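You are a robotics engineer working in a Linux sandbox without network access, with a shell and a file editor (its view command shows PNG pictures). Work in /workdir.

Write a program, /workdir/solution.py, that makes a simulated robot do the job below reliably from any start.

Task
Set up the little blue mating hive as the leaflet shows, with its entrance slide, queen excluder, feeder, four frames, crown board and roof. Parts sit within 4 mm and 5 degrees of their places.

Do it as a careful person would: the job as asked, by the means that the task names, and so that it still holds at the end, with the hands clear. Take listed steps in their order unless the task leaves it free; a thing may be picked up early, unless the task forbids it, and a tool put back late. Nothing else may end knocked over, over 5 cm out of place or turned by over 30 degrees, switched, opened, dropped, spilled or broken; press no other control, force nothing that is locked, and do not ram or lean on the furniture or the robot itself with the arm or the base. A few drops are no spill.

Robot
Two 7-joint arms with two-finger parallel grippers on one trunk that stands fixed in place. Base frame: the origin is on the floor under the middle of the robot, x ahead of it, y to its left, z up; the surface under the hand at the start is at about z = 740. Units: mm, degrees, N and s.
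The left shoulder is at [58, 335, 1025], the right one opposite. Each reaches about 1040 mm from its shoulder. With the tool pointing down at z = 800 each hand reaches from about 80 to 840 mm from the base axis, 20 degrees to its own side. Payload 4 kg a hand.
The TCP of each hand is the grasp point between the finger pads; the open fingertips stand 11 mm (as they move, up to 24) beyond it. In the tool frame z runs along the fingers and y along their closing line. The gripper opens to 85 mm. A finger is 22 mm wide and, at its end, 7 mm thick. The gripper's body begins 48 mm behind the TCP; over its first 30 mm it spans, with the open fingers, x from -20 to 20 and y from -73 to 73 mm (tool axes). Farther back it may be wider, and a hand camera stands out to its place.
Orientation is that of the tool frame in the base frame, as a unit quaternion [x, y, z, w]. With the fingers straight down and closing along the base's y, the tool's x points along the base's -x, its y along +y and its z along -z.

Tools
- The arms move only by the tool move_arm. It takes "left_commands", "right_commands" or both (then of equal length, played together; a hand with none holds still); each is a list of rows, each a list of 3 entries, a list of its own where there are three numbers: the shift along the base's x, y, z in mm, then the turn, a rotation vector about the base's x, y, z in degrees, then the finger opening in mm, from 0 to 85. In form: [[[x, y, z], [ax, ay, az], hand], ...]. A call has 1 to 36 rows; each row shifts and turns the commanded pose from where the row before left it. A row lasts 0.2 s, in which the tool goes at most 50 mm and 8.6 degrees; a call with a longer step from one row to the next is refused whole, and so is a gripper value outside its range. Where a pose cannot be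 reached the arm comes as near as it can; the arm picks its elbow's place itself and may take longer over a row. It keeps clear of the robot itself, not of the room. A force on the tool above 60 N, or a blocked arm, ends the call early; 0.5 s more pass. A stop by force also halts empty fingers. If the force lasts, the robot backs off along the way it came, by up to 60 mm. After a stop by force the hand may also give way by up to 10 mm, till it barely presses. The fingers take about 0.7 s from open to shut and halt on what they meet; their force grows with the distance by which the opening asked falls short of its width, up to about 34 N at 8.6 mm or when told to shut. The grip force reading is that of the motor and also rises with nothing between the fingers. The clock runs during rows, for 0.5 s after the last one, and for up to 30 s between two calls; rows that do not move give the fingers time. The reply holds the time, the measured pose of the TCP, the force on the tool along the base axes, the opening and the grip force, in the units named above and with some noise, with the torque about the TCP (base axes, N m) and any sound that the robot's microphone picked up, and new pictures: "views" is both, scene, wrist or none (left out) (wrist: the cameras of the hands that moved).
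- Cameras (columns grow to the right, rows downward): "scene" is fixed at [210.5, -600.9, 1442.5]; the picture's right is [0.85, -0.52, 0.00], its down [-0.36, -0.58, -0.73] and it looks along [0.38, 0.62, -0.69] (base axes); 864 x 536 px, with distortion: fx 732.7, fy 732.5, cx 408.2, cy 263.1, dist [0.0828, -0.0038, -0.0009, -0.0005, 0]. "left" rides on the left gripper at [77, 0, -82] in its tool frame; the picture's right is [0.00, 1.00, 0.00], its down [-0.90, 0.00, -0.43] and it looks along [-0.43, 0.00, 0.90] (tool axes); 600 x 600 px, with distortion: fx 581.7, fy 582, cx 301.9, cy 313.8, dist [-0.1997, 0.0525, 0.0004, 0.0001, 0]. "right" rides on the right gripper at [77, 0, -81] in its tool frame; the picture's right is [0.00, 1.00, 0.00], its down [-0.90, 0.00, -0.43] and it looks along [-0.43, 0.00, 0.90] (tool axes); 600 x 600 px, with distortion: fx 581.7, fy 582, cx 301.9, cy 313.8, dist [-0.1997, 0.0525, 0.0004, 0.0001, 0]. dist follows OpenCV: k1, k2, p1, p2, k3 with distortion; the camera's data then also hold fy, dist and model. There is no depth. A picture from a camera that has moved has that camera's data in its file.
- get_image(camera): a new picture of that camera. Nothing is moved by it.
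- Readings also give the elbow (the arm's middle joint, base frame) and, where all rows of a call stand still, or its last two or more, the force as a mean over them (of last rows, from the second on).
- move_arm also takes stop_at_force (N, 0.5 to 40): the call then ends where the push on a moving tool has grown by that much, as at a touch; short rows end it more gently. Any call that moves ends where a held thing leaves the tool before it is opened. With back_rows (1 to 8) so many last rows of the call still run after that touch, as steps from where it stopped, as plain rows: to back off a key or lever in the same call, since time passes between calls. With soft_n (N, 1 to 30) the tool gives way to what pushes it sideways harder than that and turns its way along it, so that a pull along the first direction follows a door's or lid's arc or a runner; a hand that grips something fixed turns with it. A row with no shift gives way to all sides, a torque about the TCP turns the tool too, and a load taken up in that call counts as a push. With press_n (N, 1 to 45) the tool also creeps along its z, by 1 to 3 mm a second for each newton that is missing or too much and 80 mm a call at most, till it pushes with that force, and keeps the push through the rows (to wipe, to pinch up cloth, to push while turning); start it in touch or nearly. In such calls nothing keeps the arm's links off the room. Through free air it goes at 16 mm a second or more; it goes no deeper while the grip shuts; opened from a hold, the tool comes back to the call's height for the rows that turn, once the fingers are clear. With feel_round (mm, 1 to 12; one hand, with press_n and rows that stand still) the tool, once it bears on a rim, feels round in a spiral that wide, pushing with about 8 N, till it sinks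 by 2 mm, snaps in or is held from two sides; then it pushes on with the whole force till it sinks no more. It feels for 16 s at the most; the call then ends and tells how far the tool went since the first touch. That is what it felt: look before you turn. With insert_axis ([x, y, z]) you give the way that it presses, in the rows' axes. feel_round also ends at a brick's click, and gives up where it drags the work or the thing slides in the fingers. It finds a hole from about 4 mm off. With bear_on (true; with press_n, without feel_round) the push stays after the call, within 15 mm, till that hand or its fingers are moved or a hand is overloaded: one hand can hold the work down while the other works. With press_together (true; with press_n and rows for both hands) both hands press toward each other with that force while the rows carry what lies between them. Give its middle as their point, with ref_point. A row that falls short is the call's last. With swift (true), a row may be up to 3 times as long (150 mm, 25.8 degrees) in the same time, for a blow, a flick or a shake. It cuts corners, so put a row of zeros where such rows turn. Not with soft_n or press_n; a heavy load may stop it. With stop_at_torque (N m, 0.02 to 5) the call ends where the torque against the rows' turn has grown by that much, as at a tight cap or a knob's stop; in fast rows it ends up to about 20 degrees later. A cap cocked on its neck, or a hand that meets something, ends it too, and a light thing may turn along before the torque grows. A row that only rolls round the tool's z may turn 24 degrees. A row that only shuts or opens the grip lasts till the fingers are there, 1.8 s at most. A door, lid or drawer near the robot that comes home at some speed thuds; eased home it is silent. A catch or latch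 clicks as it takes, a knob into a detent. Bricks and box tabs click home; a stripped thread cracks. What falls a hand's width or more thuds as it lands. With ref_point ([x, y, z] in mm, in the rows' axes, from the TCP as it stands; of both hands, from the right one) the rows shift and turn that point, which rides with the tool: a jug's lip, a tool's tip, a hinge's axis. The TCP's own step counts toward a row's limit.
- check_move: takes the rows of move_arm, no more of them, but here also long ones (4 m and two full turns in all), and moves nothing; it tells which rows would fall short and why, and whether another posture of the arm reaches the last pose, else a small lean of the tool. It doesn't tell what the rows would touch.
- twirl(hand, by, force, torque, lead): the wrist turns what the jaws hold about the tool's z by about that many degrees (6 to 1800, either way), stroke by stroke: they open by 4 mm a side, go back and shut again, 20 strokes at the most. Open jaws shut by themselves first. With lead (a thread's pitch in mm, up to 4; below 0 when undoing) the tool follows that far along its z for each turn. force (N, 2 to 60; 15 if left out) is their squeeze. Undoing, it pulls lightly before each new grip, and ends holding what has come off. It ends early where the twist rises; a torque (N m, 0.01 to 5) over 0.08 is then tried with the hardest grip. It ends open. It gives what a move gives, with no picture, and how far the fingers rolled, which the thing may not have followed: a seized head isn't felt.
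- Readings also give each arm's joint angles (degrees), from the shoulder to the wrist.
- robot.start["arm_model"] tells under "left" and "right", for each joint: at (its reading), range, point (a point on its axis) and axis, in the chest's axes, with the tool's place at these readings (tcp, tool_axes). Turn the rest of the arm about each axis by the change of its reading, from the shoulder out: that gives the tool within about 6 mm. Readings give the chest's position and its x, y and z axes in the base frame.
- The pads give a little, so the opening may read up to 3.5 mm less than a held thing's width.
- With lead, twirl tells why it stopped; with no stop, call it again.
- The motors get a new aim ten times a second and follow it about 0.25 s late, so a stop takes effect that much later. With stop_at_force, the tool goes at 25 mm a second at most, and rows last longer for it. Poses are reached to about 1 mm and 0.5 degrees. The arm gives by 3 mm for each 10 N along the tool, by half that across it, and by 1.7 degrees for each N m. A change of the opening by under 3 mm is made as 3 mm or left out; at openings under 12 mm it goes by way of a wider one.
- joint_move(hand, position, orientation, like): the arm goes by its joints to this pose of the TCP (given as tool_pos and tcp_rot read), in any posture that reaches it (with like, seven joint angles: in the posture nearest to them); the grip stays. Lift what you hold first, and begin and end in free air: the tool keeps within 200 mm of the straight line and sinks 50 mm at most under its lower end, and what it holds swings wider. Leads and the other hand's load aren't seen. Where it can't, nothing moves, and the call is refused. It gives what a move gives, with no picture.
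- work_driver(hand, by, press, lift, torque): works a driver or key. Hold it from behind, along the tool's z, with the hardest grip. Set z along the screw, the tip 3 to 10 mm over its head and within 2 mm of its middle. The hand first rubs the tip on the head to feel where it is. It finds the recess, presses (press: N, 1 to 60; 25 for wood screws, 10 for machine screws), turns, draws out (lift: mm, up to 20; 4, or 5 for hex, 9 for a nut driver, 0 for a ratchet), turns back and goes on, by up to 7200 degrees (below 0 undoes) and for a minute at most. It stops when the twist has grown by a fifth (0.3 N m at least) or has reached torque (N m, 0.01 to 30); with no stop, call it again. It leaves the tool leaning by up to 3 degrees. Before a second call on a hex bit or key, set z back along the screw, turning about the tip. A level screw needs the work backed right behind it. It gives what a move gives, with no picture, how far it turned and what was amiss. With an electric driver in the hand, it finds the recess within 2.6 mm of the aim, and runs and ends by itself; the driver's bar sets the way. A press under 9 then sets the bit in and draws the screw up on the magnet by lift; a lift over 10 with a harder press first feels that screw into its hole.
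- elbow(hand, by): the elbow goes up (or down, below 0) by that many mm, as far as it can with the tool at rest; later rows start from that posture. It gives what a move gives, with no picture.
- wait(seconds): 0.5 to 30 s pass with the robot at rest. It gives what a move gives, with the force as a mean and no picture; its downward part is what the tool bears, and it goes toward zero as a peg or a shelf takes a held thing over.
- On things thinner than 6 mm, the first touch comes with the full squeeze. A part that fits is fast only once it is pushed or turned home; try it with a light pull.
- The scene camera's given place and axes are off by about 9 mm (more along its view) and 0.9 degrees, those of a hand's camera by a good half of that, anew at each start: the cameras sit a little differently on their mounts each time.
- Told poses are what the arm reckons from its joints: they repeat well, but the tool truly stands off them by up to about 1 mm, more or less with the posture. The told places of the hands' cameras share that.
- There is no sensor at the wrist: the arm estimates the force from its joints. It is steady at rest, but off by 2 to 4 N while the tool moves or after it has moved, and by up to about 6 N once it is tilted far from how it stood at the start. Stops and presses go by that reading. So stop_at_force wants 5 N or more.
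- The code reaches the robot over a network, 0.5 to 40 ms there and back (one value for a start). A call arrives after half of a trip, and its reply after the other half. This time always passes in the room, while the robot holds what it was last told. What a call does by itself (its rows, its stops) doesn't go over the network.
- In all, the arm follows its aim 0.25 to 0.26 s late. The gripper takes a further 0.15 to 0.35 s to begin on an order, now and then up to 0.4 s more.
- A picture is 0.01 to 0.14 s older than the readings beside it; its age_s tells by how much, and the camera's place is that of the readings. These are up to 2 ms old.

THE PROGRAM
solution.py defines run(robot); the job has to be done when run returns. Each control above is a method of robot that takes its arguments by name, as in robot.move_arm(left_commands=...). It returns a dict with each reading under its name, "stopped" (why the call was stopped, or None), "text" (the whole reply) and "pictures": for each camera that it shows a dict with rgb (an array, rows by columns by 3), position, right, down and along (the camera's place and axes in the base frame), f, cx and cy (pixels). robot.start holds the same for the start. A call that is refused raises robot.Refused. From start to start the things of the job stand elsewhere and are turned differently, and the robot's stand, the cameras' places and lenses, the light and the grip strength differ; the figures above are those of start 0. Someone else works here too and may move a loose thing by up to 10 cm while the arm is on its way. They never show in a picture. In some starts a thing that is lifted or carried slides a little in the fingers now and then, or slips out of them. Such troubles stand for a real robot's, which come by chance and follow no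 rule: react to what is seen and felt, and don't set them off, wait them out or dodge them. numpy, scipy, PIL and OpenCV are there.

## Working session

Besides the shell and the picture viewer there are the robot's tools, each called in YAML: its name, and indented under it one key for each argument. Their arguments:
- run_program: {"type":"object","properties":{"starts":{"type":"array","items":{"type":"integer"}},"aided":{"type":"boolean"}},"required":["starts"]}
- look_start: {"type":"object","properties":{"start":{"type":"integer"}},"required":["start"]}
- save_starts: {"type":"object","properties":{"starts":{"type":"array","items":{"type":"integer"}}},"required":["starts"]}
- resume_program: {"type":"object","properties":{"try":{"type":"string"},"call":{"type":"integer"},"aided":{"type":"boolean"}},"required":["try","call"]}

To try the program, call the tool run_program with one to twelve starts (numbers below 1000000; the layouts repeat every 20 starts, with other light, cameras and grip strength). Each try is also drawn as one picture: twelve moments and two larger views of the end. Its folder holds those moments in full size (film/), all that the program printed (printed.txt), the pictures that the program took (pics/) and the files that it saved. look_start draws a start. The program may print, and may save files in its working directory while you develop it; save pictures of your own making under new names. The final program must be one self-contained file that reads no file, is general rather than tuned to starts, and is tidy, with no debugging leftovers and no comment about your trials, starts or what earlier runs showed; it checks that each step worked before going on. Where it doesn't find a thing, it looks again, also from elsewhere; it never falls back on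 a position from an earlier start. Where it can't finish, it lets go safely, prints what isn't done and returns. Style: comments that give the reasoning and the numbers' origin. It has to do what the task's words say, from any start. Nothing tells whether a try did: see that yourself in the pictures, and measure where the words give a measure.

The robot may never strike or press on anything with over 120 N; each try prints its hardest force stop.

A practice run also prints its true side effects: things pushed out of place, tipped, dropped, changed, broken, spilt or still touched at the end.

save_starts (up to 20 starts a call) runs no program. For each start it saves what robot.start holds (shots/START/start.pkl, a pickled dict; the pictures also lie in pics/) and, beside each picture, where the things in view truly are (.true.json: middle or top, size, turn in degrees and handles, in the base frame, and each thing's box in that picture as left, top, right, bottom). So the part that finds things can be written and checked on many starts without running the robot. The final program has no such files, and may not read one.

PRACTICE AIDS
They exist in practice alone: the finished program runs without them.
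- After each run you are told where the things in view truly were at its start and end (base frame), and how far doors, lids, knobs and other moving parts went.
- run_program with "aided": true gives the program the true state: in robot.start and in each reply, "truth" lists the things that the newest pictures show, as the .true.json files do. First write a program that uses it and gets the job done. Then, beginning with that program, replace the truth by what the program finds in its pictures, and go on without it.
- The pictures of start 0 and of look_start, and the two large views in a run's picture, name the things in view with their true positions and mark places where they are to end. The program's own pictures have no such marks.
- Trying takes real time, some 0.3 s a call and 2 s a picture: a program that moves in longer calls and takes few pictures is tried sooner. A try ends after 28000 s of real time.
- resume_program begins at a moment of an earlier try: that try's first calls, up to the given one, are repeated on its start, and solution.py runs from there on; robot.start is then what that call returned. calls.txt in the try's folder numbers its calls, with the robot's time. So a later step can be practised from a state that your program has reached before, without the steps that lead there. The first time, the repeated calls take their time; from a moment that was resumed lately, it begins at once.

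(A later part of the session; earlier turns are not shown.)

```bash
cd /workdir && sed -n 1,330p src/f_job.py
```

```text
# ---------------------------------------------------------------- the job

STAND_OFF = 50.0    # from this far back along its fingers a hand has its last look at a thing


def wedges(grip):
    """An excluder that lies flat can only be taken by its edges, 1 mm wider than the open fingers."""
    return grip.width > grip.opening


@functools.lru_cache(maxsize=None)
def fits(shape, number):
    """Whether the open hand can reach this grip on the bare thing."""
    grip = GRIPS[shape][number]
    return wedges(grip) or all(
        clearance(hand_shape(grip.opening), backed(grip.tool, back), [(shape, np.eye(4))]) > 1.5
        for back in (-0.5, 15, 30))


def lies_flat(part):
    return part.shape in (EXCLUDER, FRAME) and abs(part.pose[2, 0]) > 0.95


def tool_lean(tool):
    return 180 - lean_of(tool)


class Job(Bench):
    """Picks the parts up, passes them to the other hand where needed, and sets them in."""

    # ------------------------------------------------------------ choosing grips

    def grips_on(self, thing, pose, arms):
        """(arm, grip) for a thing at a pose, the best first: upright and well within reach."""
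        ranked = []
        for arm, (number, grip) in itertools.product(arms, enumerate(GRIPS[thing.shape])):
            tool = pose @ grip.tool
            if tool_lean(tool) < 66:
                spare = arm.spare(tool, backed(tool, STAND_OFF), lifted(tool, 40))
                if spare > 3:
                    cost = (grip.cost + tool_lean(tool) / 2 + max(0, 25 - spare)
                            + norm(tool[:2, 3] - arm.shoulder[:2]) / 25
                            + sum(25 for bad in thing.failed if np.less(gap(tool, bad), (12, 25)).all()))
                    ranked.append((cost, number, arm))
        for _, number, arm in sorted(ranked, key=lambda r: r[0]):
            if fits(thing.shape, number):
                yield arm, GRIPS[thing.shape][number]

    def can_pick(self, arm, thing, grip, margin):
        tool = thing.pose @ grip.tool
        low = apply(thing.pose, thing.shape.corners)[:, 2].min()
        return (arm.spare(lifted(tool, max(0, self.top() - low) * (thing is not self.hive))) > 2
                and self.room(tool, round(grip.width), thing) > min(margin, 1.2)
                and self.room(tool, grip.opening, thing) > min(margin, 2)
                and all(self.room(backed(tool, back), grip.opening, thing) > margin
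                        for back in (6, 20, STAND_OFF)))

    def release_height(self, part, tool, width):
        """How far over its seat a part is let go by a tool that would end at this pose, or None.

        A finger would wedge between a frame and its neighbour or the end wall. So a frame is let
        go once its lugs are in their notches, 11 mm deep, and then pressed home from above.
        """
        if part.shape is FRAME:
            return next((up for up in range(12) if self.room(lifted(tool, up), round(width) + 5, part) > 0.3), None)
        return 0 if min(self.room(lifted(tool, up), round(width), part) for up in (0, 20)) > -1 else None

    def seat_for(self, arm, part, tool, width):
        """The seat to which an arm can bring a part that it holds with this tool pose, or None."""
        # A plan needs some reach to spare, as the part will sit a little differently in the hand.
        best, most = None, 0 if arm.load is part else 8
        for seat in part.seats(self.hive.pose):
            spare = arm.spare(*[pose @ tool for pose in (seat, *part.lining_up(self.hive.pose, seat))])
            distance, angle = gap(seat, part.pose)
            if arm.load is part and angle < 90 and spare > (4 if distance < 130 else 10):
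                spare += 100    # no need to turn it round, least of all once it is lined up
            if spare > most and tool_lean(seat @ tool) < 66 and self.release_height(part, seat @ tool, width) is not None:
                best, most = seat, spare
        return best

    def seating_grips(self, arm, part):
        """The grips with which an arm can set a part in, the best first."""
        choices = joined(self.grips_on(part, seat, [arm]) for seat in part.seats(self.hive.pose))
        return [grip for _, grip in choices if self.seat_for(arm, part, grip.tool, grip.width) is not None]

    def meeting(self, giver, part, held, grips):
        """Where the other hand can take a held part over, and with which of the grips; or None."""
        taker, tool = giver.other, held.tool
        holding = [(hand_shape(round(held.width)), tool), (hand_shape(held.opening), tool)]
        # Not over the open hive, out of which a dropped part is hard to get.
        spots = self.open_spots()
        spots = spots[(np.abs(spots[:, 1] - self.hive.pose[1, 3] + 120) < 220)
                      & (box_distance(apply(inv(self.hive.pose), np.c_[spots, np.full(len(spots), BOARD + 50)]),
                                      HIVE.boxes + (-25, 25)) > 25)
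                      & (spots[:, 0] < self.hive.pose[0, 3] + 20)]
        costs = self.crowding(part, spots) / 4 + np.maximum(self.table_edge() + 190 - spots[:, 0], 0) / 4
        for grip in grips:
            # The two wrists need at least 55 degrees between them.
            if tool[:3, 2] @ grip.tool[:3, 2] > 0.57 or any(
                    clearance(hand_shape(grip.opening), backed(grip.tool, back), holding) < 5
                    for back in (0, 20, STAND_OFF)):
                continue
            # The hands meet like a V, each from its own side.
            down, across = tool[:3, 2] + grip.tool[:3, 2], tool[:3, 2] - grip.tool[:3, 2]
            vee = tool_pose((0, 0, 0), -Z, -giver.sign * Y) @ inv(
                tool_pose(grip.tool[:3, 3], down + 1e-3 * X, across))
            ranked, random = [], np.random.default_rng(0)
            for spot in random.integers(len(spots), size=600):
                place = np.r_[spots[spot], TABLE + random.uniform(130, 290)]
                pose = nudge(np.r_[place, random.uniform(-1, 1, 3) * (25, 40, 60)]) @ vee
                spare = min(giver.spare(pose @ tool, backed(pose @ tool, STAND_OFF)),
                            taker.spare(pose @ grip.tool, backed(pose @ grip.tool, STAND_OFF)))
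                if spare > 8:
                    ranked.append((costs[spot] + place[2] / 8 - min(spare, 25), pose))
            for _, pose in sorted(ranked, key=lambda r: r[0]):
                if (self.room(pose @ tool, 52, part) > 25 and self.room(pose @ grip.tool, 52, part) > 25
                        and clearance(part.shape, pose, self.scene(part)) > 25):
                    return pose, grip
        return None

    def choose_grip(self, part, *margins):
        """The best (arm, grip) for a part, or None; one with no change of hands comes first."""
        choices = list(self.grips_on(part, part.pose, self.arms))
        seating_grips = functools.lru_cache()(self.seating_grips)
        for margin in margins:
            for arm, grip in choices:
                if (self.seat_for(arm, part, grip.tool, grip.width) is not None
                        and self.can_pick(arm, part, grip, margin)):
                    return arm, grip
            for arm, grip in choices:
                if (self.can_pick(arm, part, grip, margin)
                        and self.meeting(arm, part, grip, seating_grips(arm.other, part))):
                    return arm, grip
        return None

    def choose_frame(self, part):
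        """The frames are alike: for a seat take one that is in it or in the way, else any free one."""
        def rank(frame):
            aside = np.abs(apply(inv(self.hive.pose) @ frame.pose, FRAME.middle)[:2]) > (115, 62)
            free = any(self.can_pick(arm, frame, grip, 1.5)
                       for arm, grip in self.grips_on(frame, frame.pose, self.arms))
            return not part.is_home(self.hive.pose, frame.pose), aside.any(), not free, lean_of(frame.pose) < 10

        best = min((frame for frame in self.frames if not frame.seated), key=rank)
        part.pose, best.pose = best.pose, part.pose
        part.seated = part.is_home(self.hive.pose, part.pose)

    def strokes(self, part, way, length):
        """Poses from and to which shut fingers can shift a part, were nothing else in the way.

        They push at its side or, if it lies flat, drag it from above.
        """
        hand, itself = hand_shape(0), [(part.shape, part.pose)]
        centre = apply(part.pose, part.shape.skin.mean(0))
        low = apply(part.pose, part.shape.corners)[:, 2].min()

        def clear_of_it(tool, away):
            return next(d for d in range(0, 200, 2) if clearance(hand, shift(d * away) @ tool, itself) > 1)

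        for lean, roll in itertools.product((0, 20, -20), (90, -90, 0, 180)):
            tool = turn(np.cross(way, Z), lean) @ tool_pose((0, 0, 0), -Z, way) @ turn(Z, roll)
            tips = apply(tool, hand.corners)[:, 2].min()
            tool[:3, 3] = (*(centre - fingertip(0) * tool[:3, 2])[:2], low + 3 - tips)
            if lies_flat(part):
                for under in (tool, shift(28 * way) @ tool):
                    start = lifted(under, clear_of_it(under, Z))
                    yield start, shift(length * way) @ start
            else:
                for inside in (tool, lifted(tool, 8)):
                    back = clear_of_it(inside, -way)
                    # The fingers must meet a side of the part, not ride up a flat slope.
                    if back and back - clear_of_it(lifted(inside, 4), -way) <= 4:
                        yield shift(-(back + 4) * way) @ inside, shift((length - back) * way) @ inside

    def pusher(self, part, way, length):
        """An arm and a stroke of its fingers that shifts a part so far, or None."""
        for start, end in self.strokes(part, way, length):
            poses = [backed(start, STAND_OFF), backed(start, 20), backed(end, 20),
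                     *(between(start, end, t) for t in np.linspace(0, 1, 5))]
            if all(self.room(pose, 0, part) > 2 for pose in poses):
                for arm in self.arms[::1 if start[1, 3] > 0 else -1]:
                    if arm.spare(*poses, arm.over(start, self.top())) > 5:
                        return arm, start, end
        return None

    def choose_push(self, part, anyhow):
        """The push that brings a part most into the open, or None. If anyhow, it need not gain."""
        centre, others = apply(part.pose, part.shape.middle), self.scene(part)
        # Raised by 4 mm, the part is clear of what it lies on, but not of a board's edge.
        free = lifted(part.pose, 4)
        least = min(clearance(part.shape, free, others), 2) - 1.5
        spots = self.open_spots()
        low, high = np.minimum(spots.min(0) - (25, 0), centre[:2]), np.maximum(spots.max(0) + (25, 0), centre[:2])
        ranked = []
        for heading in range(0, 360, 15):
            way = turn(Z, heading)[:3, 0]
            for length in range(10, 130, 10):
                end = (centre + length * way)[:2]
                if ((end < low) | (end > high)).any() or clearance(
                        part.shape, shift(length * way) @ free, others) < least:
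                    break
                ranked.append((self.crowding(part, [end])[0] + abs(length - 60 * anyhow) / 12, way, length))
        now = self.crowding(part, [centre])[0]
        pushes = (self.pusher(part, way, length)
                  for cost, way, length in sorted(ranked, key=lambda r: r[0]) if cost < now or anyhow)
        return next(filter(None, pushes), None)

    # ------------------------------------------------------------ gripping and letting go

    def wedge_on(self, arm, tool):
        """One finger goes down beside the excluder and nudges it; the other is then pressed down
        over its far edge, and the pads give. The arm yields 3 mm for each 10 N."""
        tip = shift(0, 42.5, fingertip(85))
        steps = [tool @ shift(0, aside, down) @ tip @ turn(X, roll) @ inv(tip) for aside, down, roll in (
            (3, -10, 4), (3, 2.2, 4), (-3, 2.2, 4), (-3, 2.2, 0), (-3, 9, 0), (-3, 2.7, 0))]
        stopped = arm.feel_to(steps[0])
        if not stopped:
            arm.feel_to(steps[1], step=2)
            arm.move(*steps[1:], step=1.5, swing=1)
        return stopped

    def shut_on(self, arm, thing, grip):
        """From the stand-off: go in, shut the fingers and check the width that they hold."""
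        tool = thing.pose @ grip.tool
        arm.settle(backed(tool, STAND_OFF))
        arm.move(backed(tool, 32), step=10)
        stopped = self.wedge_on(arm, tool) if wedges(grip) else arm.feel_to(tool, step=5)
        if not stopped or gap(arm.pose, tool)[0] < 3:
            arm.grip(0)
            if arm.holds(grip.width) and arm.opening < grip.width + 3.5:
                # The fingers have pushed the thing to the middle between them.
                thing.in_hand = inv(grip.tool)
                thing.grip, arm.load = grip, thing
                return
            stopped = f'the fingers hold {arm.opening} mm'
            arm.grip(grip.opening)
        thing.failed.append(tool)
        arm.move(backed(arm.pose, STAND_OFF), step=15)
        raise Trouble(f'the grip on the {thing.name} failed: {stopped}')

    def pick(self, arm, thing, grip):
        arm.jaw = grip.opening if arm.pose[2, 3] > self.top() + 25 else arm.jaw
        self.go(arm, backed(thing.pose @ grip.tool, STAND_OFF))
        if abs(arm.opening - grip.opening) > 3:
            arm.grip(grip.opening)
        self.last_look(arm, thing)
        self.shut_on(arm, thing, grip)

    def take(self, arm, part, grip):
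        self.pick(arm, part, grip)
        # Straight up out of a rack, which is 20 mm deep.
        stopped = arm.move(lifted(arm.pose, 30), step=8)
        if stopped:
            raise Trouble(f'lifting the {part.name} failed: {stopped}')
        self.check_hold(arm)

    def last_look(self, arm, thing):
        """Someone may have moved the thing while the hand was on its way."""
        # One picture tells little about height and lean, so these stay nearly as they were.
        spread = (4, 4, 0.3, 0.1, 0.1, 3) if lean_of(thing.pose) < 5 else (1.5, 1.5, 1.5, 1, 1, 1)
        # If it was missed before and then found in the same place, it just shows badly from here.
        doubted = thing.missed_at is not None and gap(thing.missed_at, thing.pose)[0] < 12
        if not self.follow(thing, [arm.view()], spread) and not doubted:
            thing.missed_at = thing.pose
            raise Trouble(f'the {thing.name} is not where it was')

    def push(self, part, arm, start, end):
        arm.grip(0)
        self.go(arm, backed(start, STAND_OFF))
        self.last_look(arm, part)
        if lies_flat(part):
            arm.feel_to(lifted(start, -5), step=5)
            arm.move(end @ inv(start) @ arm.pose, step=5, press_n=6)
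        elif not arm.feel_to(start, step=5):
            arm.feel_to(end, step=5)
        arm.move(lifted(between(arm.pose, start, 0.03), 6), backed(arm.pose, STAND_OFF), step=12)
        part.pose = shift(*(end - start)[:2, 3], 0) @ part.pose

    def let_go(self, arm, opening):
        """Open the fingers and draw them back from the thing."""
        arm.load = None
        if opening != arm.jaw:
            arm.grip(min(85, opening))
        arm.move(backed(arm.pose, 25), step=8)
        arm.move(backed(arm.pose, 35), step=18)

    def check_hold(self, arm):
        if not arm.holds(arm.load.grip.width):
            raise Trouble(f'the {arm.load.name} has slipped out')

    def see_in_hand(self, arm, part, views):
        """Find how a held part sits in the fingers."""
        # Between flat pads it can slide along them and turn about their closing line, no more.
        closing = np.abs(part.in_hand[1, :3])
        found = []
        for size in (2, 10, 18, 30):
            spread = np.r_[2 + size * (1 - closing), 2 + 1.5 * size * closing]
            found.append(track(part.shape, views, part.pose, spread, self.scene(part)))
            if found[-1][1][0] > 0.85:
                break
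        # A wider search has to do clearly better, as it has more ways to agree by chance.
        best = np.argmax([merit(fit) - 0.02 * i for i, fit in enumerate(found)])
        if not self.accept(part, *found[best], expected=True):
            raise Trouble(f'the {part.name} was not seen in the hand')
        part.in_hand = inv(arm.pose) @ part.pose

    def hand_over(self, giver, part):
        taker, held = giver.other, part.grip._replace(tool=inv(part.in_hand))
        plan = self.meeting(giver, part, held, self.seating_grips(taker, part))
        if not plan:
            raise Trouble(f'the {part.name} cannot be passed to the other hand')
        pose, grip = plan
        self.go(giver, pose @ inv(part.in_hand))
        taker.jaw = grip.opening
        self.go(taker, backed(part.pose @ grip.tool, STAND_OFF))
        self.see_in_hand(giver, part, [taker.view(), giver.view()])
        self.shut_on(taker, part, grip)
        self.let_go(giver, held.opening)
        giver.move(backed(giver.pose, 60))
        self.rest(giver)
        self.check_hold(taker)
        return taker

    # ------------------------------------------------------------ setting a part in

    def watch(self, arm, part, seat):
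        """Let the other hand look along the hive at the place where this one works."""
        hive, other = self.hive.pose, arm.other
```

```bash
cd /workdir && sed -n 330,630p src/f_job.py; cat dev/harness.py dev/harness_end.py dev/m_drop.py
```

```text
        hive, other = self.hive.pose, arm.other
        poses = [seat, *part.lining_up(hive, seat)]
        avoid = [(hand_shape(50), pose @ inv(part.in_hand)) for pose in poses]
        avoid += [(part.shape, pose) for pose in poses]
        point = apply(hive, (part.seat[0, 3] / 2, part.seat[1, 3], RIM + 20))
        self.take_viewpoint(other, point, 320, other.sign * 110, 50, avoid)

    def measure(self, arm, part):
        """See how a held part stands to the hive. False if the hive was found elsewhere."""
        self.check_hold(arm)
        views = [arm.view(), arm.other.view()]
        if not self.see_hive(views):
            return False
        self.see_in_hand(arm, part, views)
        return True

    def line_up(self, arm, part, stage):
        """Bring a held part to one of its leads by sight, and return its seat."""
        for _ in range(5):
            still_there = self.measure(arm, part)
            seat = self.seat_for(arm, part, inv(part.in_hand), part.grip.width)
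            if not still_there or seat is None:
                return None
            goal = part.lining_up(self.hive.pose, seat)[stage]
            distance, angle = gap(part.pose, goal)
            if distance > 15 or angle > 10:
                self.go(arm, goal @ inv(part.in_hand))
                self.watch(arm, part, seat)
            arm.settle(goal @ inv(part.in_hand))
            if distance < 4 and angle < 2.5:
                return seat
        raise Trouble(f'the {part.name} could not be lined up')

    def press_frame(self, arm, seat):
        """Let a frame go into its notches, and level it there with the shut fingers."""
        frame, arm.load = arm.load, None
        top = apply(seat, (0, 0, 89))
        tool = backed(tool_pose(top, -Z, np.cross(arm.pose[:3, 1], -Z)), fingertip(0))
        if arm.spare(tool, backed(tool, 60)) < 0:
            tool = backed(make_pose(arm.pose[:3, :3], top), fingertip(0))   # a leaning hand reaches farther
        arm.grip(frame.grip.width + 5)
        arm.move(backed(arm.pose, 15), lifted(tool, 15), step=8)
        arm.grip(0)
        arm.feel_to(lifted(tool, -3))
        frame.pose = seat

    def set_in(self, arm, part):
        """Line a held part up, lower it until it bears on its seat, and let go."""
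        for _ in range(4):
            seat = self.seat_for(arm, part, inv(part.in_hand), part.grip.width)
            if seat is None:
                raise Trouble(f'the {arm.side} arm cannot reach the seat of the {part.name}')
            for stage in range(len(part.lead)):
                tool = part.lining_up(self.hive.pose, seat)[stage] @ inv(part.in_hand)
                if stage == 0:
                    self.go(arm, tool)
                    self.watch(arm, part, seat)
                else:
                    arm.feel_to(tool, step=5)
                seat = self.line_up(arm, part, stage)
                if seat is None:
                    break
            else:
                height, hand = part.lead[-1][2], inv(part.in_hand)
                arm.settle(lifted(seat, height) @ hand)
                above = self.release_height(part, seat @ hand, part.grip.width)
                stopped = arm.feel_to(lifted(seat, above or -2) @ hand)
                self.check_hold(arm)
                if part.pose[2, 3] - seat[2, 3] < above + 2.5:
                    if part.shape is FRAME:
                        self.press_frame(arm, seat)
                    self.let_go(arm, arm.jaw if part.shape is FRAME else part.grip.width + 16)
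                    return
                print(f'The {part.name} did not go home: {stopped}')
                arm.move(lifted(seat, height) @ hand, step=8)
        raise Trouble(f'the {part.name} would not go in')

    def check_seat(self, part, views=()):
        """Note whether a part is in its seat; if the views leave a doubt, look more closely."""
        if not (views and self.see_hive(views) and self.follow(part, views, (3, 3, 5, 3, 3, 3))
                and part.is_home(self.hive.pose, part.pose)):
            self.take_stock(part)
        part.seated = part.is_home(self.hive.pose, part.pose)
        if part is self.crown:
            self.hive.shape = COVERED_HIVE if part.seated else HIVE

    def review(self):
        """Make sure that the topmost parts in the hive are still in their seats."""
        point = self.hive.pose[:3, 3] + RIM * Z
        views = self.look(self.nearer_arm(point), point, 300, *STEEP_VIEWS)
        for part in [self.crown] if self.crown.seated else self.frames:
            if part.seated:
                self.hive.shape = HIVE
                self.check_seat(part, views)

    def loosen(self, part, anyhow=False):
        """Bring a part into the open, by any grip or else by a push. False if neither is possible."""
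        for arm, grip in self.grips_on(part, part.pose, self.arms):
            if not wedges(grip) and self.can_pick(arm, part, grip, 1.5):
                self.take(arm, part, grip)
                self.set_aside(arm)
                break
        else:
            push = self.choose_push(part, anyhow) if lean_of(part.pose) > 20 else None
            if not push:
                return False
            self.push(part, *push)
        self.find(part)
        return True

    def fetch(self, part):
        """Pick a part up and return the arm; None if something had to be moved first."""
        choice = self.choose_grip(part, 4, 1.5)
        if not choice and self.loosen(part):
            return None
        # As a last resort the fingers may graze something: they give, and a touch stops them.
        choice = choice or self.choose_grip(part, -2)
        if choice:
            self.take(choice[0], part, choice[1])
            return choice[0]
        near = [other for other in self.parts if other is not part and not other.seated
                and clearance(other.shape, other.pose, [(part.shape, part.pose)]) < 40]
        if any(self.loosen(other) for other in near) or self.loosen(part, anyhow=True):
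            return None
        raise Trouble(f'no grip was found for the {part.name}')

    def fit(self, part):
        """One go at setting a part in, from the table or from the hand that still holds it."""
        arm = self.holder(part)
        if not arm and part in self.frames:
            self.choose_frame(part)
        if not arm and not part.seated:
            arm = self.fetch(part)
        if arm:
            if self.seat_for(arm, part, inv(part.in_hand), part.grip.width) is None:
                arm = self.hand_over(arm, part)
            self.set_in(arm, part)
            self.check_seat(part, [arm.view(), arm.other.view()])

    # ------------------------------------------------------------ turning the hive

    def work_place(self):
        """Between the boards, with the entrance toward the robot.

        It stands well back from the table's edge, so that a dropped slide stays on the table, but
        both its ends are within 720 mm of a shoulder, where a nearly upright hand still reaches.
        """
        right, left = self.fittings_board.pose, self.parts_board.pose
        y = (right[1, 3] + left[1, 3]) / 2
        across = max(y + 76 - self.right.shoulder[1], self.left.shoulder[1] - y)
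        x = max(470, min(right[0, 3] + 40, self.right.shoulder[0] + np.sqrt(720 ** 2 - across ** 2)))
        others = self.scene(self.hive)
        places = [flat(x + back, y + aside, TABLE, -90)
                  for back in (-90, -60, -30, 0, 30) for aside in range(-40, 41, 10)]
        return max(places, key=lambda place: min(clearance(HIVE, place, others[:2]), 12) * 3
                   + min(clearance(ROOF, lifted(place, 60), others[2:]), 30)
                   - abs(place[0, 3] - x) / 8 - abs(place[1, 3] - y / 2) / 20)

    def carrying(self, goal):
        """An arm, a grip and the hive's poses on a way to the goal, as low as the things allow."""
        start, others = self.hive.pose, self.scene(self.hive)
        angle = wrap(yaw_of(goal) - yaw_of(start))
        middle = (self.fittings_board.pose[:3, 3] + self.parts_board.pose[:3, 3]) / 2
        pivots = [goal[:2, 3], start[:2, 3], middle[:2], middle[:2] - (60, 0)]
        choices = [choice for choice in self.grips_on(self.hive, start, self.arms)
                   if self.can_pick(choice[0], self.hive, choice[1], 4)]
        for height, pivot, swing in itertools.product(
                (20, 50, 118), pivots, (angle, angle - 360 * np.sign(angle))):
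            corners = [(*start[:2, 3], 0), (*pivot, 0), (*pivot, swing), (*goal[:2, 3], swing)]
            way = [flat(x, y, TABLE + height, yaw_of(start) + turned)
                   for a, b in zip(corners, corners[1:]) if a != b for x, y, turned in
                   np.linspace(a, b, 2 + int(max(norm(np.subtract(a, b)[:2]) / 20, abs(a[2] - b[2]) / 6)))]
            # It may start close to something, but must not come closer than that.
            least = min(8, clearance(HIVE, way[0], others) - 1)
            if all(clearance(HIVE, pose, others) > least for pose in way):
                for arm, grip in choices:
                    joints, spare = zip(*[arm.posture(pose @ grip.tool) for pose in way])
                    if min(spare) > 3 and np.abs(np.diff(joints, axis=0)).max() < 30:
                        return arm, grip, way
        raise Trouble('no way was found to turn the hive round')

    def turn_hive(self):
        """Stand the hive where both hands reach it well, with its entrance in view."""
        goal = self.work_place()
        distance, angle = gap(self.hive.pose, goal)
        self.hive.seated = distance < 30 and angle < 15 and lean_of(self.hive.pose) < 1
        if self.hive.seated:
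            return
        arm, grip, way = self.carrying(goal)
        self.pick(arm, self.hive, grip)
        stopped = arm.move(*[pose @ grip.tool for pose in way], step=12, swing=6)
        self.check_hold(arm)
        if stopped:
            raise Trouble(f'carrying the hive failed: {stopped}')
        self.put_down(arm)
        self.hive.pose = flat(*self.hive.pose[:2, 3], TABLE, yaw_of(self.hive.pose))
        if not self.confirm(self.hive):
            self.find(self.hive)

    # ------------------------------------------------------------ the whole job

    def put_down(self, arm):
        """Lower a load until it bears on something, and let go."""
        thing = arm.load
        low = apply(thing.pose, thing.shape.corners)[:, 2].min()
        arm.feel_to(lifted(arm.pose, TABLE - 1 - low))
        self.let_go(arm, thing.grip.opening)

    def set_aside(self, arm):
        """Put a part down on a free spot near by. Chance has a say, so that two goes differ."""
        part, spots = arm.load, self.open_spots()
        centre = apply(part.pose, part.shape.middle)
        height = BOARD + 10 + centre[2] - apply(part.pose, part.shape.corners)[:, 2].min()
        costs = self.crowding(part, spots) + norm(spots - centre[:2], axis=1) / 25
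        ranked = [(cost + abs(yaw) / 30 + self.random.uniform(0, 4), (*spot, height, yaw))
                  for cost, spot in zip(costs, spots) for yaw in range(-150, 181, 30)]
        others = self.scene(part, self.fittings_board, self.parts_board)
        for margin, (_, place) in itertools.product((45, 9), sorted(ranked)):
            pose = flat(*place) @ shift(-centre) @ part.pose
            tool = pose @ inv(part.in_hand)
            if (arm.spare(tool, arm.over(tool, self.top())) > 10 and clearance(part.shape, pose, others) > margin
                    and self.room(tool, part.grip.opening, part) > 6
                    and clearance(part.shape, pose, self.scene(part)) > 9):
                self.go(arm, tool)
                break
        self.put_down(arm)

    def holder(self, thing):
        """The arm that still holds a thing, or None."""
        return next((arm for arm in self.arms if arm.load is thing and arm.holds(thing.grip.width)), None)

    def recover(self, thing, afresh):
        """After trouble: keep the part in the hand unless starting afresh, else see where it lies."""
        missing = [thing]
        for arm in self.arms:
            if not arm.load:
                continue
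            missing.append(arm.load)
            if not arm.holds(arm.load.grip.width):
                arm.grip(arm.load.grip.width)
                arm.load = None
            elif arm.load is self.hive:
                self.put_down(arm)
            elif arm.load is not thing or (afresh and not wedges(thing.grip)):
                self.set_aside(arm)
            else:
                arm.move(arm.over(arm.pose, self.top()), step=8, stop_at_force=2 * TOUCH)
        for other in self.things:
            if (other.lost or other in missing) and not self.holder(other):
                self.check_seat(other) if other in self.parts else self.find(other)
        if afresh and thing.seat is not None and thing.seat[2, 3] > 12:
            self.review()

    def set_up(self):
        """Work on the first step that is not done. Every third trouble starts that step afresh."""
        goes, troubles, troubled = collections.Counter(), collections.Counter(), False
        while thing := next((t for t in [self.hive, *self.parts] if not t.seated), None):
            goes[thing] += 1
            if goes[thing] > 24:
                raise GiveUp(f'the {thing.name} could not be put in its place')
            try:
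                if troubled:
                    self.recover(thing, afresh=troubles[thing] % 3 == 0)
                elif thing is self.hive:
                    self.turn_hive()
                else:
                    self.fit(thing)
                troubled = False
            except Trouble as trouble:
                print(f'Trying again: {trouble}')
                troubles[thing], troubled = troubles[thing] + 1, True

    def withdraw(self):
        """Put down what is still held, and take both hands out of the way."""
        for arm in self.arms:
            try:
                if arm.load and self.holder(arm.load):
                    self.put_down(arm) if arm.load is self.hive else self.set_aside(arm)
                self.rest(arm)
            except Trouble as trouble:
                print(f'While withdrawing: {trouble}')
                if arm.load:
                    self.put_down(arm)


def run(robot):
    job = Job(robot)
    try:
        job.survey()
        job.set_up()
        print('The hive is set up.')
    except (Trouble, GiveUp) as trouble:
        print(f'Stopped: {trouble}. Not in place:', ', '.join(p.name for p in job.parts if not p.seated))
    job.withdraw()


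# ================================================================ development harness
import pickle, time, os, sys, traceback
np.set_printoptions(precision=1, suppress=True, linewidth=200)
_views, _state = [], dict(calls=0, t=0.0, job=None, c0=time.process_time())
def _pr(p): return 'None' if p is None else f'({p[0,3]:.1f} {p[1,3]:.1f} {p[2,3]:.1f} y{yaw_of(p):.1f} l{lean_of(p):.1f})'
_print = print
def _log(*a): _print(f"[{_state['calls']} {_state['t']:.0f}s]", *a, file=open('log.txt', 'a'), flush=True)
def print(*a): _log('PRINT', *a); _print(*[str(x)[:110] for x in a])
_view_init = View.__init__
_get = Arm.view
def _view(self):
    reply = self.robot.get_image(camera=self.side); _state['truth'] = reply.get('truth')
    return View(reply['pictures'][self.side], self)
Arm.view = _view
def _logged_init(self, picture, arm):
    _view_init(self, picture, arm)
    _state['calls'] += 1
    self.number = len(_views); _views.append(1)
    pic = dict(picture); pic['rgb'] = cv2.imencode('.png', picture['rgb'])[1]
    job = _state['job']
    pickle.dump(dict(pic=pic, side=arm.side, pose=arm.pose, opening=arm.opening, mount=arm.mount_error,
                     other=(arm.other.pose, arm.other.opening), things=[t.pose for t in job.things], seated=[t.seated for t in job.things], lost=[t.lost for t in job.things],
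                     truth=_state.get('truth'), whites=list(arm.whites), where=[f.name for f in traceback.extract_stack()[-6:-1]]), open('v%03d.pkl' % self.number, 'wb'))
View.__init__ = _logged_init
_note = Arm.note
def _noted(self, reply):
    _note(self, reply)
    if reply is not self.robot.start:
        _state['calls'] += 1; _state['t'] = reply['time']
        open('moves.txt', 'a').write(f"{_state['calls']} t{reply['time']:.1f} {self.side} {self.pose[:3,3]} J{np.round(self.joints).astype(int).tolist()} dJ{np.abs(self.posture(self.pose)[0]-self.joints).max():.0f} F{self.force} open {self.opening} jaw {self.jaw} {[f.name for f in traceback.extract_stack()[-5:-2]]} {reply['stopped'] or ''} {reply.get('sound','')}\n")
        if reply['stopped']: _log('STOP', self.side, reply['stopped'][:150], self.force, [f.name for f in traceback.extract_stack()[-5:-2]])
        for line in reply['text'].split('\n'):
            if 'sound' in line.lower() or 'heard' in line.lower(): _log('TEXT', line[:200])
Arm.note = _noted
_bench_init = Bench.__init__
def _binit(self, robot): _state['job'] = self; _bench_init(self, robot)
Bench.__init__ = _binit
def _wrap(cls, name, show):
    f = getattr(cls, name)
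    def g(self, *a, **k):
        c = time.process_time(); r = f(self, *a, **k)
        _log(name, show(self, r, *a, **k), f'{time.process_time()-c:.1f}cpu'); return r
    setattr(cls, name, g)
_accept = Bench.accept
def _acc(self, thing, pose, shares, *a, **k):
    before = thing.pose; r = _accept(self, thing, pose, shares, *a, **k)
    d = '' if before is None else f'moved {(inv(before)@pose)[:3,3]} {rotation_vector(inv(before)@pose)}'
    if r or traceback.extract_stack()[-2].name != '<genexpr>' or shares[0] > 0.6: _log('   ', 'OK ' if r else 'no ', thing.name, _pr(pose), f'{shares[0]:.2f}/{shares[1]:.2f}', d, f'v{len(_views)-1}', 'inhand' if traceback.extract_stack()[-2].name == 'see_in_hand' else traceback.extract_stack()[-3].name)
    return r
Bench.accept = _acc
def _g(thing, grip): return f'grip{[i for i,g in enumerate(GRIPS[thing.shape]) if g is grip]} w{grip.width} at {grip.tool[:3,3]} z{grip.tool[:3,2].round(2).tolist()}'
_wrap(Job, 'choose_grip', lambda s, r, p, *m: r and f'{p.name} {r[0].side} {_g(p, r[1])} lean {tool_lean(p.pose@r[1].tool):.0f}')
_wrap(Job, 'choose_push', lambda s, r, p, a: r and f'{r[0].side} {r[1][:3,3]} -> {r[2][:3,3]}')
_wrap(Job, 'carrying', lambda s, r, g: f'{r[0].side} {_g(s.hive, r[1])} to {_pr(g)} at {r[2][0][2,3]} n{len(r[2])}')
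_wrap(Job, 'meeting', lambda s, r, a, p, t, g: r and f'{_pr(r[0])} {_g(p, r[1])}')
_wrap(Job, 'shut_on', lambda s, r, a, t, g: f'{t.name} opening {a.opening} F{a.force}')
_wrap(Job, 'check_seat', lambda s, r, p, *a: f'{p.name} SEATED={p.seated} {[(np.round((inv(x)@p.pose)[:3,3],1), rotation_vector(inv(x)@p.pose)) for x in p.seats(s.hive.pose) if gap(x,p.pose)[1]<90]}')
_wrap(Bench, 'calibrated', lambda s, r, a: f'{a.side} {a.mount_error[:3,3]} {rotation_vector(a.mount_error)}')
_lg = Job.let_go
def _letgo(self, arm, opening):
    p = arm.load
    if p is not None and p.seat is not None: _log('let_go', p.name, 'over seat', f'{p.pose[2,3]-TABLE-p.seat[2,3]:.1f}', 'F', arm.force)
    _lg(self, arm, opening)
Job.let_go = _letgo
_mv = Arm.move
DROPS, _rng = {}, np.random.default_rng(0)
_shut = Job.shut_on
def _shut_on(self, arm, thing, grip):
    arm.drop_in = None
    _shut(self, arm, thing, grip)
    chance, most, low, high = DROPS.get(thing.name, (0, 0, 0, 0))
    if _rng.random() < chance and _state.setdefault('n' + thing.name, 0) < most and _state.get('drops', 0) < DROPS.get('all', 99):
        arm.drop_in = _rng.uniform(low, high)
Job.shut_on = _shut_on
def _move(self, *poses, **k):
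    if self.load and getattr(self, 'drop_in', None) is not None:
        for i, (a, b) in enumerate(zip((self.pose, *poses), poses)):
            d = gap(a, b)[0]
            if d > self.drop_in:
                r = _mv(self, *poses[:i], between(a, b, self.drop_in / d), **k); self.drop_in = None
                if r: return r
                _state['n' + self.load.name] += 1; _state['drops'] = _state.get('drops', 0) + 1
                _log('FORCED DROP', self.load.name, _pr(self.load.pose), 'hive', _pr(_state['job'].hive.pose))
                step = (unit(b[:3, 3] - a[:3, 3]) * (4 if k.get('step', 40) > 15 else 0)).tolist()
                self.note(self.robot.move_arm(**{self.side + '_commands': [[step, [0, 0, 0], float(min(85, self.load.grip.width + 8))]] * 5 + [[[0, 0, 0], [0, 0, 0], 0.0]] * 2}))
                return 'the held thing left the tool (forced)'
            self.drop_in -= d
    r = _mv(self, *poses, **k)
    open('moves.txt', 'a').write(f"      err {self.pose[:3,3]-poses[-1][:3,3]} {gap(self.pose, poses[-1])[1]:.1f}deg\n") if gap(self.pose, poses[-1])[0] > 0.7 else 0
    if r == FELL_SHORT: _log('SHORT', self.side, self.pose[:3,3]-poses[-1][:3,3], self.joints, self.posture(poses[-1]), [f.name for f in traceback.extract_stack()[-5:-1]])
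    return r
Arm.move = _move
_wrap(Arm, 'swing_to', lambda s, r, p: f'{s.side} {r}')
_recover = Job.recover
def _rec(self, thing, *a, **k):
    _state['troubles'] = _state.get('troubles', 0) + 1
    if _state['troubles'] > MAX_TROUBLES: raise SystemExit('dev stop')
    return _recover(self, thing, *a, **k)
Job.recover = _rec
_find = Bench.find
def _fnd(self, thing, *a, **k):
    _log('find', thing.name); _state['find_views'] = len(_views)
    try: return _find(self, thing, *a, **k)
    finally: _state['find_views'] = None
Bench.find = _fnd
_look = Bench.look
def _lk(self, *a):
    if _state.get('find_views') is not None and len(_views) - _state['find_views'] >= MAX_FIND_VIEWS: raise SystemExit('dev stop in find')
    return _look(self, *a)
Bench.look = _lk
MAX_TROUBLES, MAX_FIND_VIEWS = 12, 21
_run = run
def run(robot):
    global _rng
    _rng = np.random.default_rng(int(abs(sum(p['rgb'][::7, ::7].astype(int).sum() for p in robot.start['pictures'].values()))))
    try: _run(robot)
    except SystemExit as e: print('DEV', e)


DROPS = {'all': 3, 'entrance slide': (0.3, 1, 40, 420), 'queen excluder': (0.25, 1, 330, 560), 'feeder': (0.3, 1, 200, 380), 'frame': (0.3, 2, 280, 520), 'crown board': (0.6, 1, 60, 450), 'roof': (0.4, 1, 150, 480)}
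```

```bash
cd /workdir && ls runs | sed 's/_start.*//' | sort | uniq -c | tr '\n' ' '; echo; cat dev/ev.py; for r in 016 022 024 025; do python3 dev/ev.py $r | cut -c1-260; done | head -150
```

```text
      1 002       1 003       1 004       1 005       1 006       1 007       1 008       9 009       1 010       1 011       1 012       1 013       2 014       4 015      12 016       1 017       1 018       1 019       1 020      12 021      12 022      12 023       2 024      12 025      12 026 
"""ev.py RUNPREFIX : slips and troubles"""
import sys,glob,re,numpy as np
for d in sorted(glob.glob(f'/workdir/runs/{sys.argv[1]}_*'),key=lambda s:int(s.split('start')[-1])):
    L=open(d+'/log.txt').read().split('\n'); M={l.split()[0]:l for l in open(d+'/moves.txt') if l[0]!=' '}
    print('==',d.split('/')[-1]); last=None
    for l in L:
        m=re.match(r'\[(\d+) (\d+)s\]',l)
        if not m: continue
        if ' shut_on ' in l and 'opening' in l: last=m; fresh=True; name=l.split('shut_on ')[1].split(' opening')[0]
        if 'left the tool' in l and 'STOP' in l or 'slipped' in l:
            a,b=M.get(last.group(1),''),M.get(m.group(1),'')
            pa,pb=[np.array(re.search(r'\[(.*?)\]',x).group(1).split(),float) if x else np.zeros(3) for x in (a,b)]
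            print('  SLIP',l[:12],name,'dt',int(m.group(2))-int(last.group(2)),'moved',np.round(pb-pa),b.split("jaw")[-1][:50].strip())
        elif 'PRINT' in l and 'left the tool' not in l: print('  ',l[:110])
        elif 'inhand' in l and 'OK' in l and 'moved' in l:
            v=[np.array(x.split(),float) for x in re.findall(r'\[([-\d. ]+)\]',l.split('moved')[1])]
            if np.linalg.norm(v[0])>3 or np.linalg.norm(v[1])>3: print('  slid',l[:12],l.split('OK')[1].split('(')[0],v[0],v[1])
== 016_start0
   [162 396s] PRINT Trying again: the queen excluder is not where it was
   [409 751s] PRINT The hive is set up.
== 016_start1
   [49 141s] PRINT DEV dev stop in find
== 016_start2
  SLIP [93 236s] ST entrance slide dt 34 moved [-222.  138.    7.] 0 ['line_up', 'settle', '_move'] stopped in row 1
   [406 1075s] PRINT Stopped: the entrance slide could not be put in its place. Not in place: entrance slide, que
== 016_start4
   [323 550s] PRINT Trying again: the grip on the crown board failed: stopped in row 4 (left hand): the force on 
   [395 662s] PRINT The hive is set up.
== 016_start5
   [389 960s] PRINT Stopped: the entrance slide could not be put in its place. Not in place: entrance slide, quee
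== 016_start7
   [389 686s] PRINT The hive is set up.
== 016_start9
   [390 664s] PRINT The hive is set up.
== 016_start10
   [363 610s] PRINT The hive is set up.
== 016_start11
   [496 930s] PRINT The hive is set up.
== 016_start12
   [144 321s] PRINT The queen excluder did not go home: stopped in row 5 (right hand): the force on the tool chan
  SLIP [270 492s] S frame dt 4 moved [-70. 124. 121.] 0 ['go', 'travel', '_move'] stopped in row 13 (ri
   [284 542s] PRINT Trying again: the frame is not where it was
   [331 627s] PRINT Trying again: the frame is not where it was
  SLIP [450 815s] S roof dt 20 moved [-141. -269.  148.] 0 ['set_in', 'feel_to', '_move'] stopped in row 2
  SLIP [450 815s] P roof dt 20 moved [-141. -269.  148.] 0 ['set_in', 'feel_to', '_move'] stopped in row 2
   [471 907s] PRINT The hive is set up.
== 016_start13
  SLIP [141 305s] S queen excluder dt 29 moved [-117.  364.   35.] 0 ['set_in', 'feel_to', '_move'] stopped in row 2
  SLIP [141 305s] P queen excluder dt 29 moved [-117.  364.   35.] 0 ['set_in', 'feel_to', '_move'] stopped in row 2
  SLIP [142 306s] S queen excluder dt 30 moved [-127.  333.   86.] 0 ['rest', 'travel', '_move'] stopped in row 2 (r
  SLIP [237 510s] S frame dt 5 moved [-100.  190.  120.] 0 ['go', 'travel', '_move'] stopped in row 18 (ri
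  SLIP [354 720s] S frame dt 20 moved [-121.  327.   58.] 0 ['set_in', 'feel_to', '_move'] stopped in row 1
  SLIP [354 720s] P frame dt 20 moved [-121.  327.   58.] 0 ['set_in', 'feel_to', '_move'] stopped in row 1
  SLIP [388 853s] S crown board dt 1 moved [-0.  1. 30.] 0 ['fetch', 'take', '_move'] stopped in row 4 (le
   [413 898s] PRINT Trying again: the grip on the crown board failed: the fingers hold 0.0 mm
   [413 898s] PRINT DEV dev stop
== 016_start14
  SLIP [291 517s] S frame dt 2 moved [ 0.  0. 30.] 0 ['fetch', 'take', '_move'] stopped in row 4 (ri
   [362 635s] PRINT The crown board did not go home: stopped in row 5 (left hand): the force on the tool changed 
   [461 789s] PRINT The hive is set up.
== 022_start20
  SLIP [213 484s] S queen excluder dt 6 moved [-51. 231. 118.] 0 ['go', 'travel', '_move'] stopped in row 19 (ri
   [371 818s] PRINT Trying again: the grip on the frame failed: stopped in row 4 (right hand): the force on the t
  SLIP [566 1211s]  crown board dt 2 moved [ 0.  0. 30.] 0 ['fetch', 'take', '_move'] stopped in row 4 (le
   [633 1334s] PRINT The roof did not go home: stopped in row 5 (left hand): the force on the tool changed by as 
   [656 1356s] PRINT The hive is set up.
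== 022_start21
   [154 370s] PRINT Trying again: the feeder is not where it was
   [395 750s] PRINT The hive is set up.
== 022_start22
   [311 545s] PRINT Trying again: the grip on the crown board failed: stopped in row 3 (left hand): the force on 
   [389 667s] PRINT The hive is set up.
== 022_start23
  SLIP [95 243s] ST entrance slide dt 21 moved [-40. 251.   7.] 0 ['go', 'travel', '_move'] stopped in row 36 (le
   [123 393s] PRINT DEV dev stop in find
== 022_start24
   [368 618s] PRINT The hive is set up.
== 022_start25
   [366 633s] PRINT The hive is set up.
== 022_start26
   [359 597s] PRINT The hive is set up.
== 022_start27
   [85 255s] PRINT Trying again: no grip was found for the entrance slide
   [105 336s] PRINT Trying again: no grip was found for the entrance slide
   [125 415s] PRINT Trying again: no grip was found for the entrance slide
   [145 496s] PRINT Trying again: no grip was found for the entrance slide
   [165 575s] PRINT Trying again: no grip was found for the entrance slide
   [185 655s] PRINT Trying again: no grip was found for the entrance slide
   [205 732s] PRINT Trying again: no grip was found for the entrance slide
   [225 812s] PRINT Trying again: no grip was found for the entrance slide
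   [245 893s] PRINT Trying again: no grip was found for the entrance slide
   [265 975s] PRINT Trying again: no grip was found for the entrance slide
   [285 1055s] PRINT Trying again: no grip was found for the entrance slide
   [285 1055s] PRINT DEV dev stop
== 022_start28
   [157 335s] PRINT Trying again: the feeder was not seen in the hand
   [174 366s] PRINT The feeder did not go home: stopped in row 6 (right hand): the force on the tool changed by a
   [384 663s] PRINT The hive is set up.
== 022_start29
   [227 446s] PRINT The frame did not go home: None
   [404 671s] PRINT The hive is set up.
== 022_start30
   [343 571s] PRINT The hive is set up.
== 022_start31
  SLIP [298 559s] S frame dt 6 moved [-67. 233. 117.] 0 ['go', 'travel', '_move'] stopped in row 19 (ri
   [415 826s] PRINT Trying again: the grip on the crown board failed: stopped in row 3 (left hand): the force on 
   [499 956s] PRINT The hive is set up.
== 024_start52
  slid [133 303s]     queen excluder  [ 0.5 -0.8 -7.4] [-0.3  0.   0.1]
  SLIP [241 486s] S frame dt 12 moved [ -1. 199. 120.] 0 ['go', 'travel', '_move'] stopped in row 17 (ri
   [267 615s] PRINT DEV dev stop in find
== 024_start53
   [369 602s] PRINT The hive is set up.
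== 025_start52
  slid [119 299s]     entrance slide  [ 1.2 -0.9 -3.2] [-2.  -1.2 -1.3]
   [250 507s] PRINT Trying again: the right arm cannot reach the seat of the frame
   [251 508s] PRINT Trying again: the frame cannot be passed to the other hand
   [252 509s] PRINT Trying again: the frame cannot be passed to the other hand
  slid [362 698s]     frame  [ 1.4  1.6 -3.4] [ 0.7 -0.5 -0.4]
  SLIP [424 786s] S roof dt 2 moved [ 0. -0. 29.] 0 ['fetch', 'take', '_move'] stopped in row 4 (le
   [466 850s] PRINT The hive is set up.
== 025_start54
   [234 430s] PRINT The frame did not go home: None
   [380 616s] PRINT The hive is set up.
== 025_start55
   [41 129s] PRINT Trying again: the hive is not where it was
   [379 638s] PRINT The hive is set up.
== 025_start56
   [371 608s] PRINT The hive is set up.
== 025_start57
   [341 560s] PRINT The hive is set up.
== 025_start58
  slid [94 234s]      entrance slide  [ 0.6 -0.7  3.1] [ 1.4  0.6 -0.6]
   [363 604s] PRINT The hive is set up.
== 025_start59
   [366 610s] PRINT The hive is set up.
== 025_start60
   [445 771s] PRINT The hive is set up.
== 025_start61
  slid [168 371s]     feeder  [ 1.6  0.1 -3.3] [-0.1 -0.3 -0.2]
  slid [356 619s]     roof  [-0.1  0.  -4.4] [ 0.   0.5 -0.5]
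   [370 632s] PRINT The hive is set up.
== 025_start63
   [371 607s] PRINT The hive is set up.
== 025_start67
  slid [81 214s]      entrance slide  [-4.2 -2.2  0.9] [ 1.1  0.2 -0.9]
   [372 596s] PRINT The hive is set up.
== 025_start70
  slid [96 236s]      entrance slide  [ 2.  -2.   1.3] [ 0.5  0.3 -0.5]
   [194 388s] PRINT Trying again: the right arm cannot reach the seat of the frame
   [195 389s] PRINT Trying again: the frame cannot be passed to the other hand
   [196 390s] PRINT Trying again: the frame cannot be passed to the other hand
  slid [398 692s]     roof  [-3.6  0.1 -2.1] [-0.5 -0.  -0.5]
   [412 707s] PRINT The hive is set up.
```

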